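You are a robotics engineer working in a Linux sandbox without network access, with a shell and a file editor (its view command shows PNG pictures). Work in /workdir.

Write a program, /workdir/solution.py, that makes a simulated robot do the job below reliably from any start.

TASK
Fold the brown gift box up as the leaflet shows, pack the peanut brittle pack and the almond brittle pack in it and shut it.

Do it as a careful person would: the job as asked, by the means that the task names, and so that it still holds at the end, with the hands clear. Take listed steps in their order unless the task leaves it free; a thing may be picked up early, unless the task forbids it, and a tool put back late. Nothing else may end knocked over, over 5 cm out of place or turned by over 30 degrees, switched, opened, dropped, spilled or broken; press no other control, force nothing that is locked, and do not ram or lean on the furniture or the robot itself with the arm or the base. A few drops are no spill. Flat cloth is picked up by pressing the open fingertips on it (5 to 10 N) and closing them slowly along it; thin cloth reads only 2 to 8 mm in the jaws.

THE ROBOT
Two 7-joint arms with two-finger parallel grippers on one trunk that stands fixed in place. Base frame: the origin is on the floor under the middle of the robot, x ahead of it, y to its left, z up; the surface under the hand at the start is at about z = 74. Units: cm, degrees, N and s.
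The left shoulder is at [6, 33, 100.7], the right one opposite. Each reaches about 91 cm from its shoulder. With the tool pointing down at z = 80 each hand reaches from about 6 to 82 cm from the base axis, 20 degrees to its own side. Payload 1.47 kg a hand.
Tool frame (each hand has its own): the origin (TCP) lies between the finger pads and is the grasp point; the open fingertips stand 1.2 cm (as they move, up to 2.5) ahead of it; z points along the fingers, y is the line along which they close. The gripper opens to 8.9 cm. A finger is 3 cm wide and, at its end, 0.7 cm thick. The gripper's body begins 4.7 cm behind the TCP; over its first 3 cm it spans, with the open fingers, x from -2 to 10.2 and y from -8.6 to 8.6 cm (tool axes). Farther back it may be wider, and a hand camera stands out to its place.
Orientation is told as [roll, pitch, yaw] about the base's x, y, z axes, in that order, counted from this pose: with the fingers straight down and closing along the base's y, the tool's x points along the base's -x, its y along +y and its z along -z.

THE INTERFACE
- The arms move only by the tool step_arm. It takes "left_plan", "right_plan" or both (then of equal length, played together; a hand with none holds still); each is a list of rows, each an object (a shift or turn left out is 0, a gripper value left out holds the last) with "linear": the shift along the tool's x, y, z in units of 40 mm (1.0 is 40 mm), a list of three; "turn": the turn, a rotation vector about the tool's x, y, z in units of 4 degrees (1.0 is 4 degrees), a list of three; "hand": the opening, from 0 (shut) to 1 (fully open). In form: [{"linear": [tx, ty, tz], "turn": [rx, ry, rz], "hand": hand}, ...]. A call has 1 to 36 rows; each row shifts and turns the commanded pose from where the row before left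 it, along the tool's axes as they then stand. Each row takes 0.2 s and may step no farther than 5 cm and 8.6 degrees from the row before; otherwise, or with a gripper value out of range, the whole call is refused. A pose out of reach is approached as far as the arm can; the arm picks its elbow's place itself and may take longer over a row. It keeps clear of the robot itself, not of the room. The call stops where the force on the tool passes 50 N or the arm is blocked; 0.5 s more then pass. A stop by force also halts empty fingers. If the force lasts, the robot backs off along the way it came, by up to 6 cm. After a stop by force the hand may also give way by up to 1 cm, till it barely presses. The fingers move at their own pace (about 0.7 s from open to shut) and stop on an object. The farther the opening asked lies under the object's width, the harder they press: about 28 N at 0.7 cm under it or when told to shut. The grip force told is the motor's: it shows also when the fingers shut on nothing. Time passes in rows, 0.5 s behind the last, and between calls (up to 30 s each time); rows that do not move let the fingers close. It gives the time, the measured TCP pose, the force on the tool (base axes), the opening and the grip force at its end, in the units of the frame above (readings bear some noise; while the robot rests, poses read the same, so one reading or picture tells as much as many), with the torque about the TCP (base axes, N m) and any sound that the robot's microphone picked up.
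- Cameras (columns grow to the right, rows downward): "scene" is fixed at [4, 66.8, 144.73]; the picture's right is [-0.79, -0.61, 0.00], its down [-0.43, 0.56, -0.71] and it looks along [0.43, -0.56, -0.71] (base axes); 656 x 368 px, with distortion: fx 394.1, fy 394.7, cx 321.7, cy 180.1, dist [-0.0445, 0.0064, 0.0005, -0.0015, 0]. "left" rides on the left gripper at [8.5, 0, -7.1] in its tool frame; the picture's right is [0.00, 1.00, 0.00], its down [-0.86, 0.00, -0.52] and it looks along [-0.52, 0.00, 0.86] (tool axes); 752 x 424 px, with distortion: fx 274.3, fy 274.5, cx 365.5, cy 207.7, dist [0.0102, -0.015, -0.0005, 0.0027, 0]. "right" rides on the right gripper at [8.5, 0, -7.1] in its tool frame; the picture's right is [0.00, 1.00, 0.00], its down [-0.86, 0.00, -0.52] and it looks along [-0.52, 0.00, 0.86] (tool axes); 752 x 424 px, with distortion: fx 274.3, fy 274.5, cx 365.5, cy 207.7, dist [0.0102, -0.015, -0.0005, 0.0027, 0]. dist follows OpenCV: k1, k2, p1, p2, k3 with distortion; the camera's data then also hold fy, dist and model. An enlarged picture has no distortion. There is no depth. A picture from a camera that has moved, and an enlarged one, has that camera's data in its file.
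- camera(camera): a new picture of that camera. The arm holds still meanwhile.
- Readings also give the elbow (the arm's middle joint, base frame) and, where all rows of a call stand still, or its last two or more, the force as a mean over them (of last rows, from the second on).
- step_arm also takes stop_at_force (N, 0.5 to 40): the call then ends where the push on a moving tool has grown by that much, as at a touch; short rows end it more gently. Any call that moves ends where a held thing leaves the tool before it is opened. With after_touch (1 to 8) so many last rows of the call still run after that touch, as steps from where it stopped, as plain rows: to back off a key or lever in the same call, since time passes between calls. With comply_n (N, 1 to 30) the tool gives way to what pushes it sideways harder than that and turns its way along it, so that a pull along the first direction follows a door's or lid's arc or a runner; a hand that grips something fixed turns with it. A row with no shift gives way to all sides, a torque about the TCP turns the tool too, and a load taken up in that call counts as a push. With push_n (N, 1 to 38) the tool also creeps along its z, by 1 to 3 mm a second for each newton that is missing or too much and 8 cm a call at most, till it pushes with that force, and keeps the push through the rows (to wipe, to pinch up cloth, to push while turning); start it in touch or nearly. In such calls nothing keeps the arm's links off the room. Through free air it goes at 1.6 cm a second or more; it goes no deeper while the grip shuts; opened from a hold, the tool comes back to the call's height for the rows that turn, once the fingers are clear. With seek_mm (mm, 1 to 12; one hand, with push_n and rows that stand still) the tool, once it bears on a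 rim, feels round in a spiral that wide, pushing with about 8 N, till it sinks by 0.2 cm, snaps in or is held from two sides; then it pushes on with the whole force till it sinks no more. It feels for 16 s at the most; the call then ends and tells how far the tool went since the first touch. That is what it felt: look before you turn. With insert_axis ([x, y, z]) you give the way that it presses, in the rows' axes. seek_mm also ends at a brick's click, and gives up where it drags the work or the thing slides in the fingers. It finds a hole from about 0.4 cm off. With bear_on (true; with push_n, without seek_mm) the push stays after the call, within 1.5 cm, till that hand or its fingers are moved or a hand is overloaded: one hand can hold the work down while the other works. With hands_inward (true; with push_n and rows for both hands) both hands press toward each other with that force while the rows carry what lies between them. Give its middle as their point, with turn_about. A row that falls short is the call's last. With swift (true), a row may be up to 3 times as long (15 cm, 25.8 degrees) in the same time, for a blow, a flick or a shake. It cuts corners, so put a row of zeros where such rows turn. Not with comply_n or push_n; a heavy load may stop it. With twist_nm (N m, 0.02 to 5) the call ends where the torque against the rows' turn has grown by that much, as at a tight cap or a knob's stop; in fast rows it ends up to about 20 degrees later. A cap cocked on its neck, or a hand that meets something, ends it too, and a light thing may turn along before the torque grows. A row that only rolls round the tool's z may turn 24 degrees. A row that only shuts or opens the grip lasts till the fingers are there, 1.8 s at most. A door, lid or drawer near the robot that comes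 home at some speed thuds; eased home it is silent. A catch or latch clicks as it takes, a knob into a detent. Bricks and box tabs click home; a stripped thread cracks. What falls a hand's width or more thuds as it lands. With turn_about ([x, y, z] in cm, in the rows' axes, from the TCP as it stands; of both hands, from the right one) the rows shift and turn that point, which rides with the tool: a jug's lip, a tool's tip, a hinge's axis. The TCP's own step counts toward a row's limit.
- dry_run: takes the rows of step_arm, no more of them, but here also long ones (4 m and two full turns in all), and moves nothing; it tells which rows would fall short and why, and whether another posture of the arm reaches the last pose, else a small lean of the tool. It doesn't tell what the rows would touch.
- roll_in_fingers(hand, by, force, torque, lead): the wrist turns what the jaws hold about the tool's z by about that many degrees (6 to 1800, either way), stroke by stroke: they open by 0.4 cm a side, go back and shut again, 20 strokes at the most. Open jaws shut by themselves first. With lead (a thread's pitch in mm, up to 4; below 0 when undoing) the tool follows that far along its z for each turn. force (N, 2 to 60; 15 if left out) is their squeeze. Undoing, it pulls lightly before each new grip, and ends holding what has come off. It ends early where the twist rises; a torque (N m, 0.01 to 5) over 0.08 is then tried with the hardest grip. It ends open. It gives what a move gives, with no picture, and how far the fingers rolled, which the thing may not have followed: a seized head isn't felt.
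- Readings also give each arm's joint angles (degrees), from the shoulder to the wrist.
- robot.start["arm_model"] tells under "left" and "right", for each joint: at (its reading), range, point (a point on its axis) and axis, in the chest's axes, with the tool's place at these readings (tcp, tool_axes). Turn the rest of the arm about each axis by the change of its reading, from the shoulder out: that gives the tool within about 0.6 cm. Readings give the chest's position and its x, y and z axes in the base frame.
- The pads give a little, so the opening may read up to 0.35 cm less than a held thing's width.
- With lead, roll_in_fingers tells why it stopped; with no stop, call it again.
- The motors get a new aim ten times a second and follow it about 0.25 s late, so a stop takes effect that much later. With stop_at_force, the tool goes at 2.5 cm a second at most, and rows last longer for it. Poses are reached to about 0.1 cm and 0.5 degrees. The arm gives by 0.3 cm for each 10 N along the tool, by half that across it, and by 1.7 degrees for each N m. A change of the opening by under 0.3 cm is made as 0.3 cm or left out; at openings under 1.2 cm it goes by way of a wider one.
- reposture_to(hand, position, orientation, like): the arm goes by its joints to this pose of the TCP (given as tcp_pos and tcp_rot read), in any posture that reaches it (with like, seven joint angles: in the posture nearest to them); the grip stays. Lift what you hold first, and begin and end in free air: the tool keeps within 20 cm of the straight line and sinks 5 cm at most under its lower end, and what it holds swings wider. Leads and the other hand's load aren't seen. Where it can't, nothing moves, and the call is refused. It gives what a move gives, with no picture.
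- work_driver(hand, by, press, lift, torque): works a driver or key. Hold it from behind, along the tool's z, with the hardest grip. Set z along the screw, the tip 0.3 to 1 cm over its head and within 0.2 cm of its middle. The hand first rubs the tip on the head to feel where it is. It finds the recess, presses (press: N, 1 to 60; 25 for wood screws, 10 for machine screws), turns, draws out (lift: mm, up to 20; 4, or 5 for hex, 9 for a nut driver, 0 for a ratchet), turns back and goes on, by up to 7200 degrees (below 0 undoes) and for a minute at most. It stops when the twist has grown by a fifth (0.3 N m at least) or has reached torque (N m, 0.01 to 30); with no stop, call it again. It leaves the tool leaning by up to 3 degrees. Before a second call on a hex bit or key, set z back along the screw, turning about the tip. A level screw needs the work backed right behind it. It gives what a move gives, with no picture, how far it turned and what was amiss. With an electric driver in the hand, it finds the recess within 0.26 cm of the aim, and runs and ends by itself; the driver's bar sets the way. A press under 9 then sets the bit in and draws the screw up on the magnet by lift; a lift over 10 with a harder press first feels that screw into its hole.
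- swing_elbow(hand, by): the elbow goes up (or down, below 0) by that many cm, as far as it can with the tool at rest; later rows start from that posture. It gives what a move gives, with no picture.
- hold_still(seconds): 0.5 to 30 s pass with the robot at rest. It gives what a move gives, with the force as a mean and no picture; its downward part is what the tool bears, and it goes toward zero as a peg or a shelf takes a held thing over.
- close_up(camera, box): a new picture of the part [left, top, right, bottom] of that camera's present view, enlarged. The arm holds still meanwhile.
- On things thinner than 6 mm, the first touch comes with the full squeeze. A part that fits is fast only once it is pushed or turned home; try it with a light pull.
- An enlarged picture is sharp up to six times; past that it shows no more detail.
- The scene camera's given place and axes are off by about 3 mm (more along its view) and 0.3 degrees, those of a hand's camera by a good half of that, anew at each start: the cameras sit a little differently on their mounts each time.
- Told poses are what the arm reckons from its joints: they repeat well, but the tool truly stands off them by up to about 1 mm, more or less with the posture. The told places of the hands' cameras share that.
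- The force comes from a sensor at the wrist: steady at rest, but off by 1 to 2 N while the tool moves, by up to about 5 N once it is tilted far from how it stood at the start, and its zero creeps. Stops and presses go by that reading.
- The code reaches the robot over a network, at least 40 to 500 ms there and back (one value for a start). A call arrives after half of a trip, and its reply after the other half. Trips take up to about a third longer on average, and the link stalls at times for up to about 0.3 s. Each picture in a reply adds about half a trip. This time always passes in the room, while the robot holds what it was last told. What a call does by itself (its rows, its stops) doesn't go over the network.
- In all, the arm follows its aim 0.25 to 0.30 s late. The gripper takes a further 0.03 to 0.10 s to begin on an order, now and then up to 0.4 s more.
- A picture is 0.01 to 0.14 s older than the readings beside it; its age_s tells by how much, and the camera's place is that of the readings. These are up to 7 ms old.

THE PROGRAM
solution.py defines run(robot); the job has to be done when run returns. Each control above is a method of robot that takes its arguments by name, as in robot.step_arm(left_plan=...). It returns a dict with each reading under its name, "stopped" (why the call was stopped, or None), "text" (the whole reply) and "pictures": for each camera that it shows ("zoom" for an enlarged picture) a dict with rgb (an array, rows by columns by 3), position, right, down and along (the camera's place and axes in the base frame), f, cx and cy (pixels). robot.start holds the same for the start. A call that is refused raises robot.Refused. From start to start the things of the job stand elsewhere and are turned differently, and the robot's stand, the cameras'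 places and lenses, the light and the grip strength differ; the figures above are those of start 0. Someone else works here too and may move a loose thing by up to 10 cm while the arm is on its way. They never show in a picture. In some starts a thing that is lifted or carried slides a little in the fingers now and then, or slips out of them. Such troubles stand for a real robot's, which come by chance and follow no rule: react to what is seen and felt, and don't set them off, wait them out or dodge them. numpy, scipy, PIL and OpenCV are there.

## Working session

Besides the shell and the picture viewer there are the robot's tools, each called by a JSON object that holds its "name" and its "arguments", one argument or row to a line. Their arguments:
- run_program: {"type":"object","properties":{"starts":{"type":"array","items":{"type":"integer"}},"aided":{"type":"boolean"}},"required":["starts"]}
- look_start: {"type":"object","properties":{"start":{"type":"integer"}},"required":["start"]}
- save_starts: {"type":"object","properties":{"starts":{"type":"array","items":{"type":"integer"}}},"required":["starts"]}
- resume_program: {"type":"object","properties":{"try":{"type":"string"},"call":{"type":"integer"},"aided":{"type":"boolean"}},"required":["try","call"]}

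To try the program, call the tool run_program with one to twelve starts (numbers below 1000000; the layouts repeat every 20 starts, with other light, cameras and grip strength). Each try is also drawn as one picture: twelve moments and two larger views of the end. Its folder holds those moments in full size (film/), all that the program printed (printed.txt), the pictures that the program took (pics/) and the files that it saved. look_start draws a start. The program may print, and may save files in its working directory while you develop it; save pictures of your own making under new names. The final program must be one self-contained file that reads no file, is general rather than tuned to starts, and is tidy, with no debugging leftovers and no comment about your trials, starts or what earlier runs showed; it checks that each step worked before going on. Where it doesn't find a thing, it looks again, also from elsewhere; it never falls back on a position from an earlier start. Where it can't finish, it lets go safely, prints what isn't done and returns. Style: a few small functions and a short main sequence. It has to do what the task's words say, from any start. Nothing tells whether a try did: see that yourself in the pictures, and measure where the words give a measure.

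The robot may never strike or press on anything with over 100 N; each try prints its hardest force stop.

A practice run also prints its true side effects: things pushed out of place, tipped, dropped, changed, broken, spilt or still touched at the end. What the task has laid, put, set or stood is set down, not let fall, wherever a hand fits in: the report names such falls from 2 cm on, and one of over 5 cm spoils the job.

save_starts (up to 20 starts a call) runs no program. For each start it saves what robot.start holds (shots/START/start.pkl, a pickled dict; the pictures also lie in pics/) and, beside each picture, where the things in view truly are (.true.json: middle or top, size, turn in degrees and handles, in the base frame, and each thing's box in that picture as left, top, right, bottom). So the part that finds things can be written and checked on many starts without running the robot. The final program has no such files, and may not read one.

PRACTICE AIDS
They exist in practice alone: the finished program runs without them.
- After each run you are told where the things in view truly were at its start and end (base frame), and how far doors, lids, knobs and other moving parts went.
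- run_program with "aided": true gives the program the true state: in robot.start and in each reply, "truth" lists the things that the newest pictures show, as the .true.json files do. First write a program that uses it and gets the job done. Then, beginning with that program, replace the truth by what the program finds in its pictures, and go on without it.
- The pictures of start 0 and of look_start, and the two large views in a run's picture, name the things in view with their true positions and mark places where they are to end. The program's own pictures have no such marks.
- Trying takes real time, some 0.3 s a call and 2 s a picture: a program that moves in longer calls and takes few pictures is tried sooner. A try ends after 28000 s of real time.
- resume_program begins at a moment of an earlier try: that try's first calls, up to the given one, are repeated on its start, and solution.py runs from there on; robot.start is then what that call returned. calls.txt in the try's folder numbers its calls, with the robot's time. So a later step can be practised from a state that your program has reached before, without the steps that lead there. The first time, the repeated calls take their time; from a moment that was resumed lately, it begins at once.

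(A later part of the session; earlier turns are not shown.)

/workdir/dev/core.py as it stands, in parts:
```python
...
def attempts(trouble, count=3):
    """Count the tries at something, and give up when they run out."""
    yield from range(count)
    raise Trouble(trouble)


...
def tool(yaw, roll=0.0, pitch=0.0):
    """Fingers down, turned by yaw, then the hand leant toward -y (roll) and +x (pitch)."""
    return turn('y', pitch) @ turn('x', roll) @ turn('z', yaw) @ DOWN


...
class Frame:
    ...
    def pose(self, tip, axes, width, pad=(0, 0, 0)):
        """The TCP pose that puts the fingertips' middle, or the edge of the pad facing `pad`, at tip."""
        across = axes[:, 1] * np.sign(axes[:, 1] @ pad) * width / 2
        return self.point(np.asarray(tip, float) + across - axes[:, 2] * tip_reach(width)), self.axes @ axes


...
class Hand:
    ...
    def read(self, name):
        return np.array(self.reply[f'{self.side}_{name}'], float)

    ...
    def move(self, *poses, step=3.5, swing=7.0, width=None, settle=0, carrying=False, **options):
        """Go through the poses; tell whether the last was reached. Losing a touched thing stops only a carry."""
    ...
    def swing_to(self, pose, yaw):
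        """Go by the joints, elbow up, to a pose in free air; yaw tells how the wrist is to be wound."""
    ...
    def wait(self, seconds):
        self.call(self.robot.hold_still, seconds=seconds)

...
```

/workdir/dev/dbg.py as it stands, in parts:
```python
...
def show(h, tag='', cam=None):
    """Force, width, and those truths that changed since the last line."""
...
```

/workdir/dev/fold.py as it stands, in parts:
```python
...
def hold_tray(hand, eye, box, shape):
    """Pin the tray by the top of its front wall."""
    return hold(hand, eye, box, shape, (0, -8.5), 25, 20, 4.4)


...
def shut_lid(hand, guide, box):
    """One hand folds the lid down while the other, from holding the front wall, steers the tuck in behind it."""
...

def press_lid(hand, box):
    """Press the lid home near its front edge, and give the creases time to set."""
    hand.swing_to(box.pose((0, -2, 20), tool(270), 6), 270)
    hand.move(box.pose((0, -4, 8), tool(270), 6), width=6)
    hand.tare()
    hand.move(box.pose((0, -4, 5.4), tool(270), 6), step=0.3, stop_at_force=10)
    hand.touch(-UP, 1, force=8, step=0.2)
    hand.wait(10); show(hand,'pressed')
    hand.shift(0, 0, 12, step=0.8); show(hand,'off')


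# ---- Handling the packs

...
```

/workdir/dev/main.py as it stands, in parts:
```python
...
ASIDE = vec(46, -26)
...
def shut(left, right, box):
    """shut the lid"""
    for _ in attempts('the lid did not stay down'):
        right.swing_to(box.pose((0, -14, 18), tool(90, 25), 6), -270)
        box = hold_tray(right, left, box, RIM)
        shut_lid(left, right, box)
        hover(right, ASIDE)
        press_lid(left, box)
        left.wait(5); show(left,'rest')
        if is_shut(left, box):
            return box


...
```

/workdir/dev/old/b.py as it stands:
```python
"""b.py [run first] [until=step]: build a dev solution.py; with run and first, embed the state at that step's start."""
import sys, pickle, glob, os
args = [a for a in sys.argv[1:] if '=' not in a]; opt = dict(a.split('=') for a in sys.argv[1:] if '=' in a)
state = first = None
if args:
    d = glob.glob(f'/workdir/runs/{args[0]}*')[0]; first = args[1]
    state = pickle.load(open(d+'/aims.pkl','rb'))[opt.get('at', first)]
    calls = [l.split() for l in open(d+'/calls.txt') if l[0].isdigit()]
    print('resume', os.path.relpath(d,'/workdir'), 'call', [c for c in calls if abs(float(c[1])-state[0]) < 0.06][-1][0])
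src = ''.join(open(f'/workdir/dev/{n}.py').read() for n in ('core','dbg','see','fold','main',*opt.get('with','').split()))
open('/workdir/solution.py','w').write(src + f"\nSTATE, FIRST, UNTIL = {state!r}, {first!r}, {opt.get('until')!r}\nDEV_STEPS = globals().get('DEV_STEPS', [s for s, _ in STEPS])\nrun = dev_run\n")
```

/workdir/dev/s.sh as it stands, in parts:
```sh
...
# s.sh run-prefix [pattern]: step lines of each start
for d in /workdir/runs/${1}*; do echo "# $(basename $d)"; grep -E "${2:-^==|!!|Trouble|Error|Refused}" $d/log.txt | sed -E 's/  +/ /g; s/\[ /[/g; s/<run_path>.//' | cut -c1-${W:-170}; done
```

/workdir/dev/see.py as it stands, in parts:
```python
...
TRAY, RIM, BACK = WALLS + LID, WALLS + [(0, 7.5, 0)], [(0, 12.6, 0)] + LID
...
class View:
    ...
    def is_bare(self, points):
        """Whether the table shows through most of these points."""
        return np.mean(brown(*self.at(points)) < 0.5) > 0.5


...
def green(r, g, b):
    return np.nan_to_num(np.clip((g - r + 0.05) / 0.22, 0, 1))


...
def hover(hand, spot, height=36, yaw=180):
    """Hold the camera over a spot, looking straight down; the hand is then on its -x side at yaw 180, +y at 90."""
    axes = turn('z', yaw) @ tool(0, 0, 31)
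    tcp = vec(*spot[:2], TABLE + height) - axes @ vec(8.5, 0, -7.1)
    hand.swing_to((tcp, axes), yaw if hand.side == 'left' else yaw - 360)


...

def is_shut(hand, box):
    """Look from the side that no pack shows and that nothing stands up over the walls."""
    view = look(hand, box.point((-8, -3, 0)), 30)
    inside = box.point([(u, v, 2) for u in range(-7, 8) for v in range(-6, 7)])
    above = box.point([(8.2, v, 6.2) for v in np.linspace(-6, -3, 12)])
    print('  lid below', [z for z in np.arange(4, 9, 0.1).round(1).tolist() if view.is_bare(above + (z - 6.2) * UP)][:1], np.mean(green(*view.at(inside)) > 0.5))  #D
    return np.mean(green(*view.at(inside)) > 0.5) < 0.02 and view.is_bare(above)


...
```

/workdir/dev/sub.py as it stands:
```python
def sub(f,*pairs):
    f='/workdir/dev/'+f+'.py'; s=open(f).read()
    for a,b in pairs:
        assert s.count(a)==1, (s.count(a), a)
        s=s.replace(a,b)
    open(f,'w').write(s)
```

View /workdir/runs/087_start3/film.png

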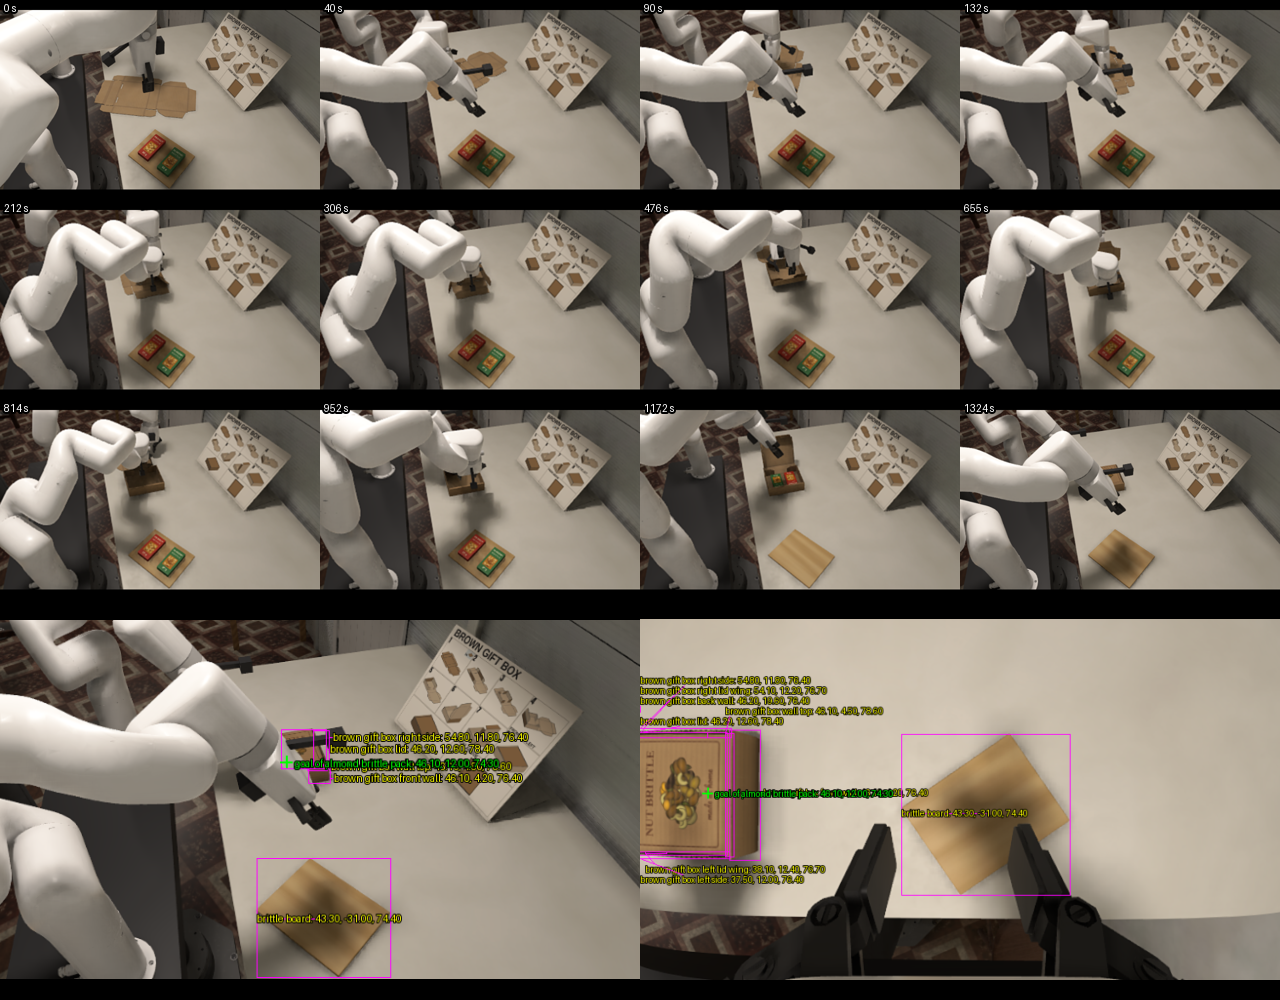

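```bash
cd /workdir; for s in 0 3 5 6; do echo "# $s"; sed -n '/^== shut/,$p' runs/087_start$s/log.txt | sed -E 's/  +/ /g; s/\[ /[/g' | sed -E 's/ (LBE|RBE|LFE|RFE|LS|RS|WT|IW|FW|LLW|RLW)=[-0-9]+//g' | cut -c1-130; done
```

```text
# 0
== shut 1030 [46. 11.8 0.5] T 46,11.4,0 A=42.4,11.9,75.2,1 P=49.6,11.9,75.2,-1 BW=45 L=26 LF=57
 refit [0.02 -0.23] -0.2 0.83
 refit [0. -0.03] -0.2 0.83
 refit [0.03 -0.03] -0.0 0.79
pinned r 0 1 19 w6.2 | box=46,11.5,0
low l 0 0 1 w0.0 | BW=55 L=34 box=46,11.4,0
touch [0.08 11.71 0.36] l 0 0 0 w0.0 | BW=61 L=37
arc l 0 0 0 w0.0 | BW=63 L=40
held l 0 2 0 w0.0 | BW=88 L=30
over l 0 1 1 w0.0 | BW=75 L=34
(91, 45, 2.4, 15) l 0 2 0 w0.0 | BW=90 L=44
(91, 56, 2.8, 15) l 0 1 0 w0.0 | BW=91 L=54
(91, 64, 3.8, 15) l -1 2 1 w0.0 | L=63
(91, 69, 5, 15) l -1 6 4 w0.0 | L=65
in r 0 -2 0 w5.9 | A=42.5,11.7,75.2,1 BW=90 L=68 LF=104 P=49.7,11.8,75.2,0 box=46,11.3,1
hold r 0 -1 8 w6.0 | A=42.5,11.8,75.2,1 BW=88 L=70 LF=103 P=49.6,11.8,75.2,-1 box=46,11.3,0
(91, 80, 5.2, 6) l -2 5 9 w0.0 | BW=90 L=74 LF=106
(91, 92, 5.3, 0) l 0 0 4 w0.0 | A=42.5,11.7,75.2,1 L=90 LF=91
off l 0 0 0 w0.0 | BW=87 L=93 LF=86
pressed l 0 0 1 w6.0 | BW=88 L=95 LF=85
off l 0 0 0 w6.0 | 
rest l 0 0 0 w6.0 | 
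 lid below [5.3] 0.0
== end 1173 [46. 11.6 0.3] T 46,11.3,0 A=42.5,11.7,75.2,1 P=49.6,11.8,75.2,-1 BW=88 L=95 LF=85
# 3
== shut 1174 [46.2 12.4 -0.4] T 46.1,12,-1 A=43,12.3,75.2,180 P=50,12.4,75.2,179 BW=46 L=26 LF=57
 refit [0.04 -0.18] -0.1 0.83
 refit [0. -0.05] -0.2 0.83
 refit [0.02 -0.05] -0.1 0.79
pinned r 0 0 20 w6.3 | box=46.2,12,-1
low l 1 0 1 w0.0 | BW=56 L=34
touch [-0.04 11.68 0.32] l -1 0 0 w0.0 | BW=61 L=37
arc l -1 0 0 w0.0 | BW=64 L=39
held l -1 2 0 w0.0 | BW=89 L=30 box=46.1,12,-1
over l -1 1 0 w0.0 | BW=76 L=31
(91, 45, 2.4, 15) l -1 1 1 w0.0 | BW=91 L=43 box=46.2,12,-1
(91, 56, 2.8, 15) l 0 1 1 w0.0 | L=54
(91, 64, 3.8, 15) l -1 1 1 w0.0 | L=62
(91, 69, 5, 15) l 0 5 4 w0.0 | L=65
in r 0 -2 0 w6.0 | A=43,12.2,75.2,180 BW=90 L=68 LF=105 P=50,12.3,75.2,179 box=46.1,11.9,-1
hold r 0 -1 8 w6.1 | BW=87 L=72 LF=102
(91, 80, 5.2, 6) l -5 5 10 w0.0 | BW=88 L=78 LF=105
(91, 92, 5.3, 0) l -1 1 4 w0.0 | BW=90 L=91 LF=89
off l -1 0 0 w0.0 | BW=87 L=93 LF=86
pressed l 1 0 1 w6.0 | L=95 LF=85
off l 0 0 0 w6.0 | 
rest l 0 0 0 w6.0 | 
 lid below [5.8] 0.0
== end 1324 [46.3 12.2 -0.6] T 46.1,11.9,-1 A=43,12.2,75.2,180 P=50,12.3,75.2,179 BW=87 L=95 LF=85
# 5
== shut 946 [46. 11.9 -0.1] T 46.1,11.6,0 A=42.7,11.8,75.2,0 P=49.4,11.7,75.2,-1 BW=46 L=26 LF=55
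 refit [0.08 -0.28] -0.2 0.82
 refit [0.01 0.01] -0.1 0.82
 refit [0.01 -0.01] -0.0 0.78
pinned r 0 0 19 w6.2 | P=49.6,11.7,75.2,-1
low l 0 0 0 w0.0 | BW=56 L=34
touch [0.02 11.84 0.27] l 0 3 5 w0.0 | BW=61 L=37
arc l 0 0 0 w0.0 | BW=65 L=40
held l 0 3 0 w0.0 | A=42.7,11.7,75.2,0 BW=91 L=31
over l 1 0 0 w0.0 | BW=77 L=30 P=49.7,11.7,75.2,-1
(91, 45, 2.4, 15) l 0 2 0 w0.0 | BW=91 L=46
(91, 56, 2.8, 15) l 0 1 1 w0.0 | L=56
(91, 64, 3.8, 15) l 1 0 1 w0.0 | L=64
(91, 69, 5, 15) l 1 4 3 w0.0 | L=67
in r 0 -1 0 w5.9 | BW=90 L=69 LF=102 box=46.1,11.5,0
hold r 0 0 7 w6.0 | BW=86 L=74 LF=98 P=49.6,11.7,75.2,-1 box=46.1,11.6,0
(91, 80, 5.2, 6) l -1 3 5 w0.0 | BW=89 L=79 LF=102 P=49.7,11.7,75.2,-1
(91, 92, 5.3, 0) l 1 0 3 w0.0 | L=91 LF=89 box=46.1,11.5,0
off l 0 0 0 w0.0 | BW=88 L=92 LF=88
pressed l 0 0 1 w6.0 | L=94 LF=86 P=49.7,11.6,75.2,-1
off l 0 0 0 w6.0 | 
rest l 0 0 0 w6.0 | 
 lid below [6.0] 0.0
== end 1071 [46.1 11.6 -0.3] T 46.1,11.5,0 A=42.7,11.7,75.2,0 P=49.7,11.6,75.2,-1 BW=88 L=94 LF=86
# 6
== shut 1066 [46. 11.9 -0.3] T 46.1,11.5,0 A=42.6,11.7,75.2,180 P=49.6,11.8,75.2,179 BW=46 L=26 LF=57
 refit [0.03 -0.21] 0.1 0.83
 refit [0.02 -0.04] -0.2 0.82
 refit [-0.01 -0. ] -0.2 0.79
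pinned r 0 0 19 w6.2 | 
low l 0 0 0 w0.0 | BW=56 L=34
touch [0.04 11.68 0.3 ] l 0 1 1 w0.0 | BW=61 L=37
arc l 0 0 0 w0.0 | BW=64 L=40
held l 1 3 1 w0.0 | BW=91 L=31
over l 0 1 0 w0.0 | BW=76 L=30
(91, 45, 2.4, 15) l 0 1 0 w0.0 | BW=91 L=45
(91, 56, 2.8, 15) l 0 1 1 w0.0 | L=55
(91, 64, 3.8, 15) l 0 1 1 w0.0 | L=63
(91, 69, 5, 15) l -1 4 4 w0.0 | L=66
in r 0 -2 0 w6.0 | BW=89 L=67 LF=102
hold r -1 -1 8 w6.1 | BW=88 L=70 LF=101
(91, 80, 5.2, 6) l 0 4 7 w0.0 | L=78 LF=104
(91, 92, 5.3, 0) l 0 0 5 w0.0 | BW=90 L=91 LF=89
off l 0 0 0 w0.0 | BW=89 L=92 LF=88
pressed l 0 0 1 w6.0 | BW=88 L=94 LF=86
off l 0 0 0 w6.0 | 
rest l 0 0 0 w6.0 | 
 lid below [5.9] 0.0
== end 1210 [46. 11.7 -0.3] T 46.1,11.5,0 A=42.6,11.7,75.2,180 P=49.6,11.8,75.2,179 BW=88 L=94 LF=86
```

```bash
cd /workdir; cp -r dev dev_087; cat > /tmp/e.py <<'E'
exec(open('/workdir/dev/sub.py').read())
s=open('/workdir/dev/fold.py').read()
a=s.index('def press_lid'); b=s.index('# ---- Handling the packs')
s=s[:a]+'''def press_lid(hand, box):
    """Press the lid level near its front edge, and give the creases time to set."""
    at = lambda z: box.pose((0, -4, z), tool(270), 6)
    hand.swing_to(at(20), 270)
    hand.move(at(8), width=6)
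    hand.move(at(4.7), step=0.3, stop_at_force=12)
    hand.wait(10); show(hand,'pressed')
    hand.move(at(17), step=0.8)
    hand.wait(5); show(hand,'off')


'''+s[b:]
open('/workdir/dev/fold.py','w').write(s)
sub('see',('''def is_shut(hand, box):
    """Look from the side that no pack shows and that nothing stands up over the walls."""''','''def lid_seen(hand, box):
    """Look from the side whether the lid hides the packs, and whether it is down between the walls."""'''),
("(8.2, v, 6.2)","(8.2, v, 6.5)"),("(z - 6.2)","(z - 6.5)"),
("return np.mean(green(*view.at(inside)) > 0.5) < 0.02 and view.is_bare(above)","return np.mean(green(*view.at(inside)) > 0.5) < 0.02, view.is_bare(above)"))
sub('main',('''    for _ in attempts('the lid did not stay down'):
        right.swing_to(box.pose((0, -14, 18), tool(90, 25), 6), -270)
        box = hold_tray(right, left, box, RIM)
        shut_lid(left, right, box)
        hover(right, ASIDE)
        press_lid(left, box)
        left.wait(5); show(left,'rest')
        if is_shut(left, box):
            return box
''','''    covered = False
    for _ in attempts('the lid did not stay down'):
        if not covered:
            right.swing_to(box.pose((0, -14, 18), tool(90, 25), 6), -270)
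            box = hold_tray(right, left, box, RIM)
            shut_lid(left, right, box)
            hover(right, ASIDE)
        press_lid(left, box)
        covered, down = lid_seen(left, box)
        if covered and down:
            return box
'''))
E
python3 /tmp/e.py; python3 dev/b.py; python3 dev/smoke.py | grep -v click | tail -4
```

```text
    raise Trouble(trouble)
Trouble: the back wall did not rise
```

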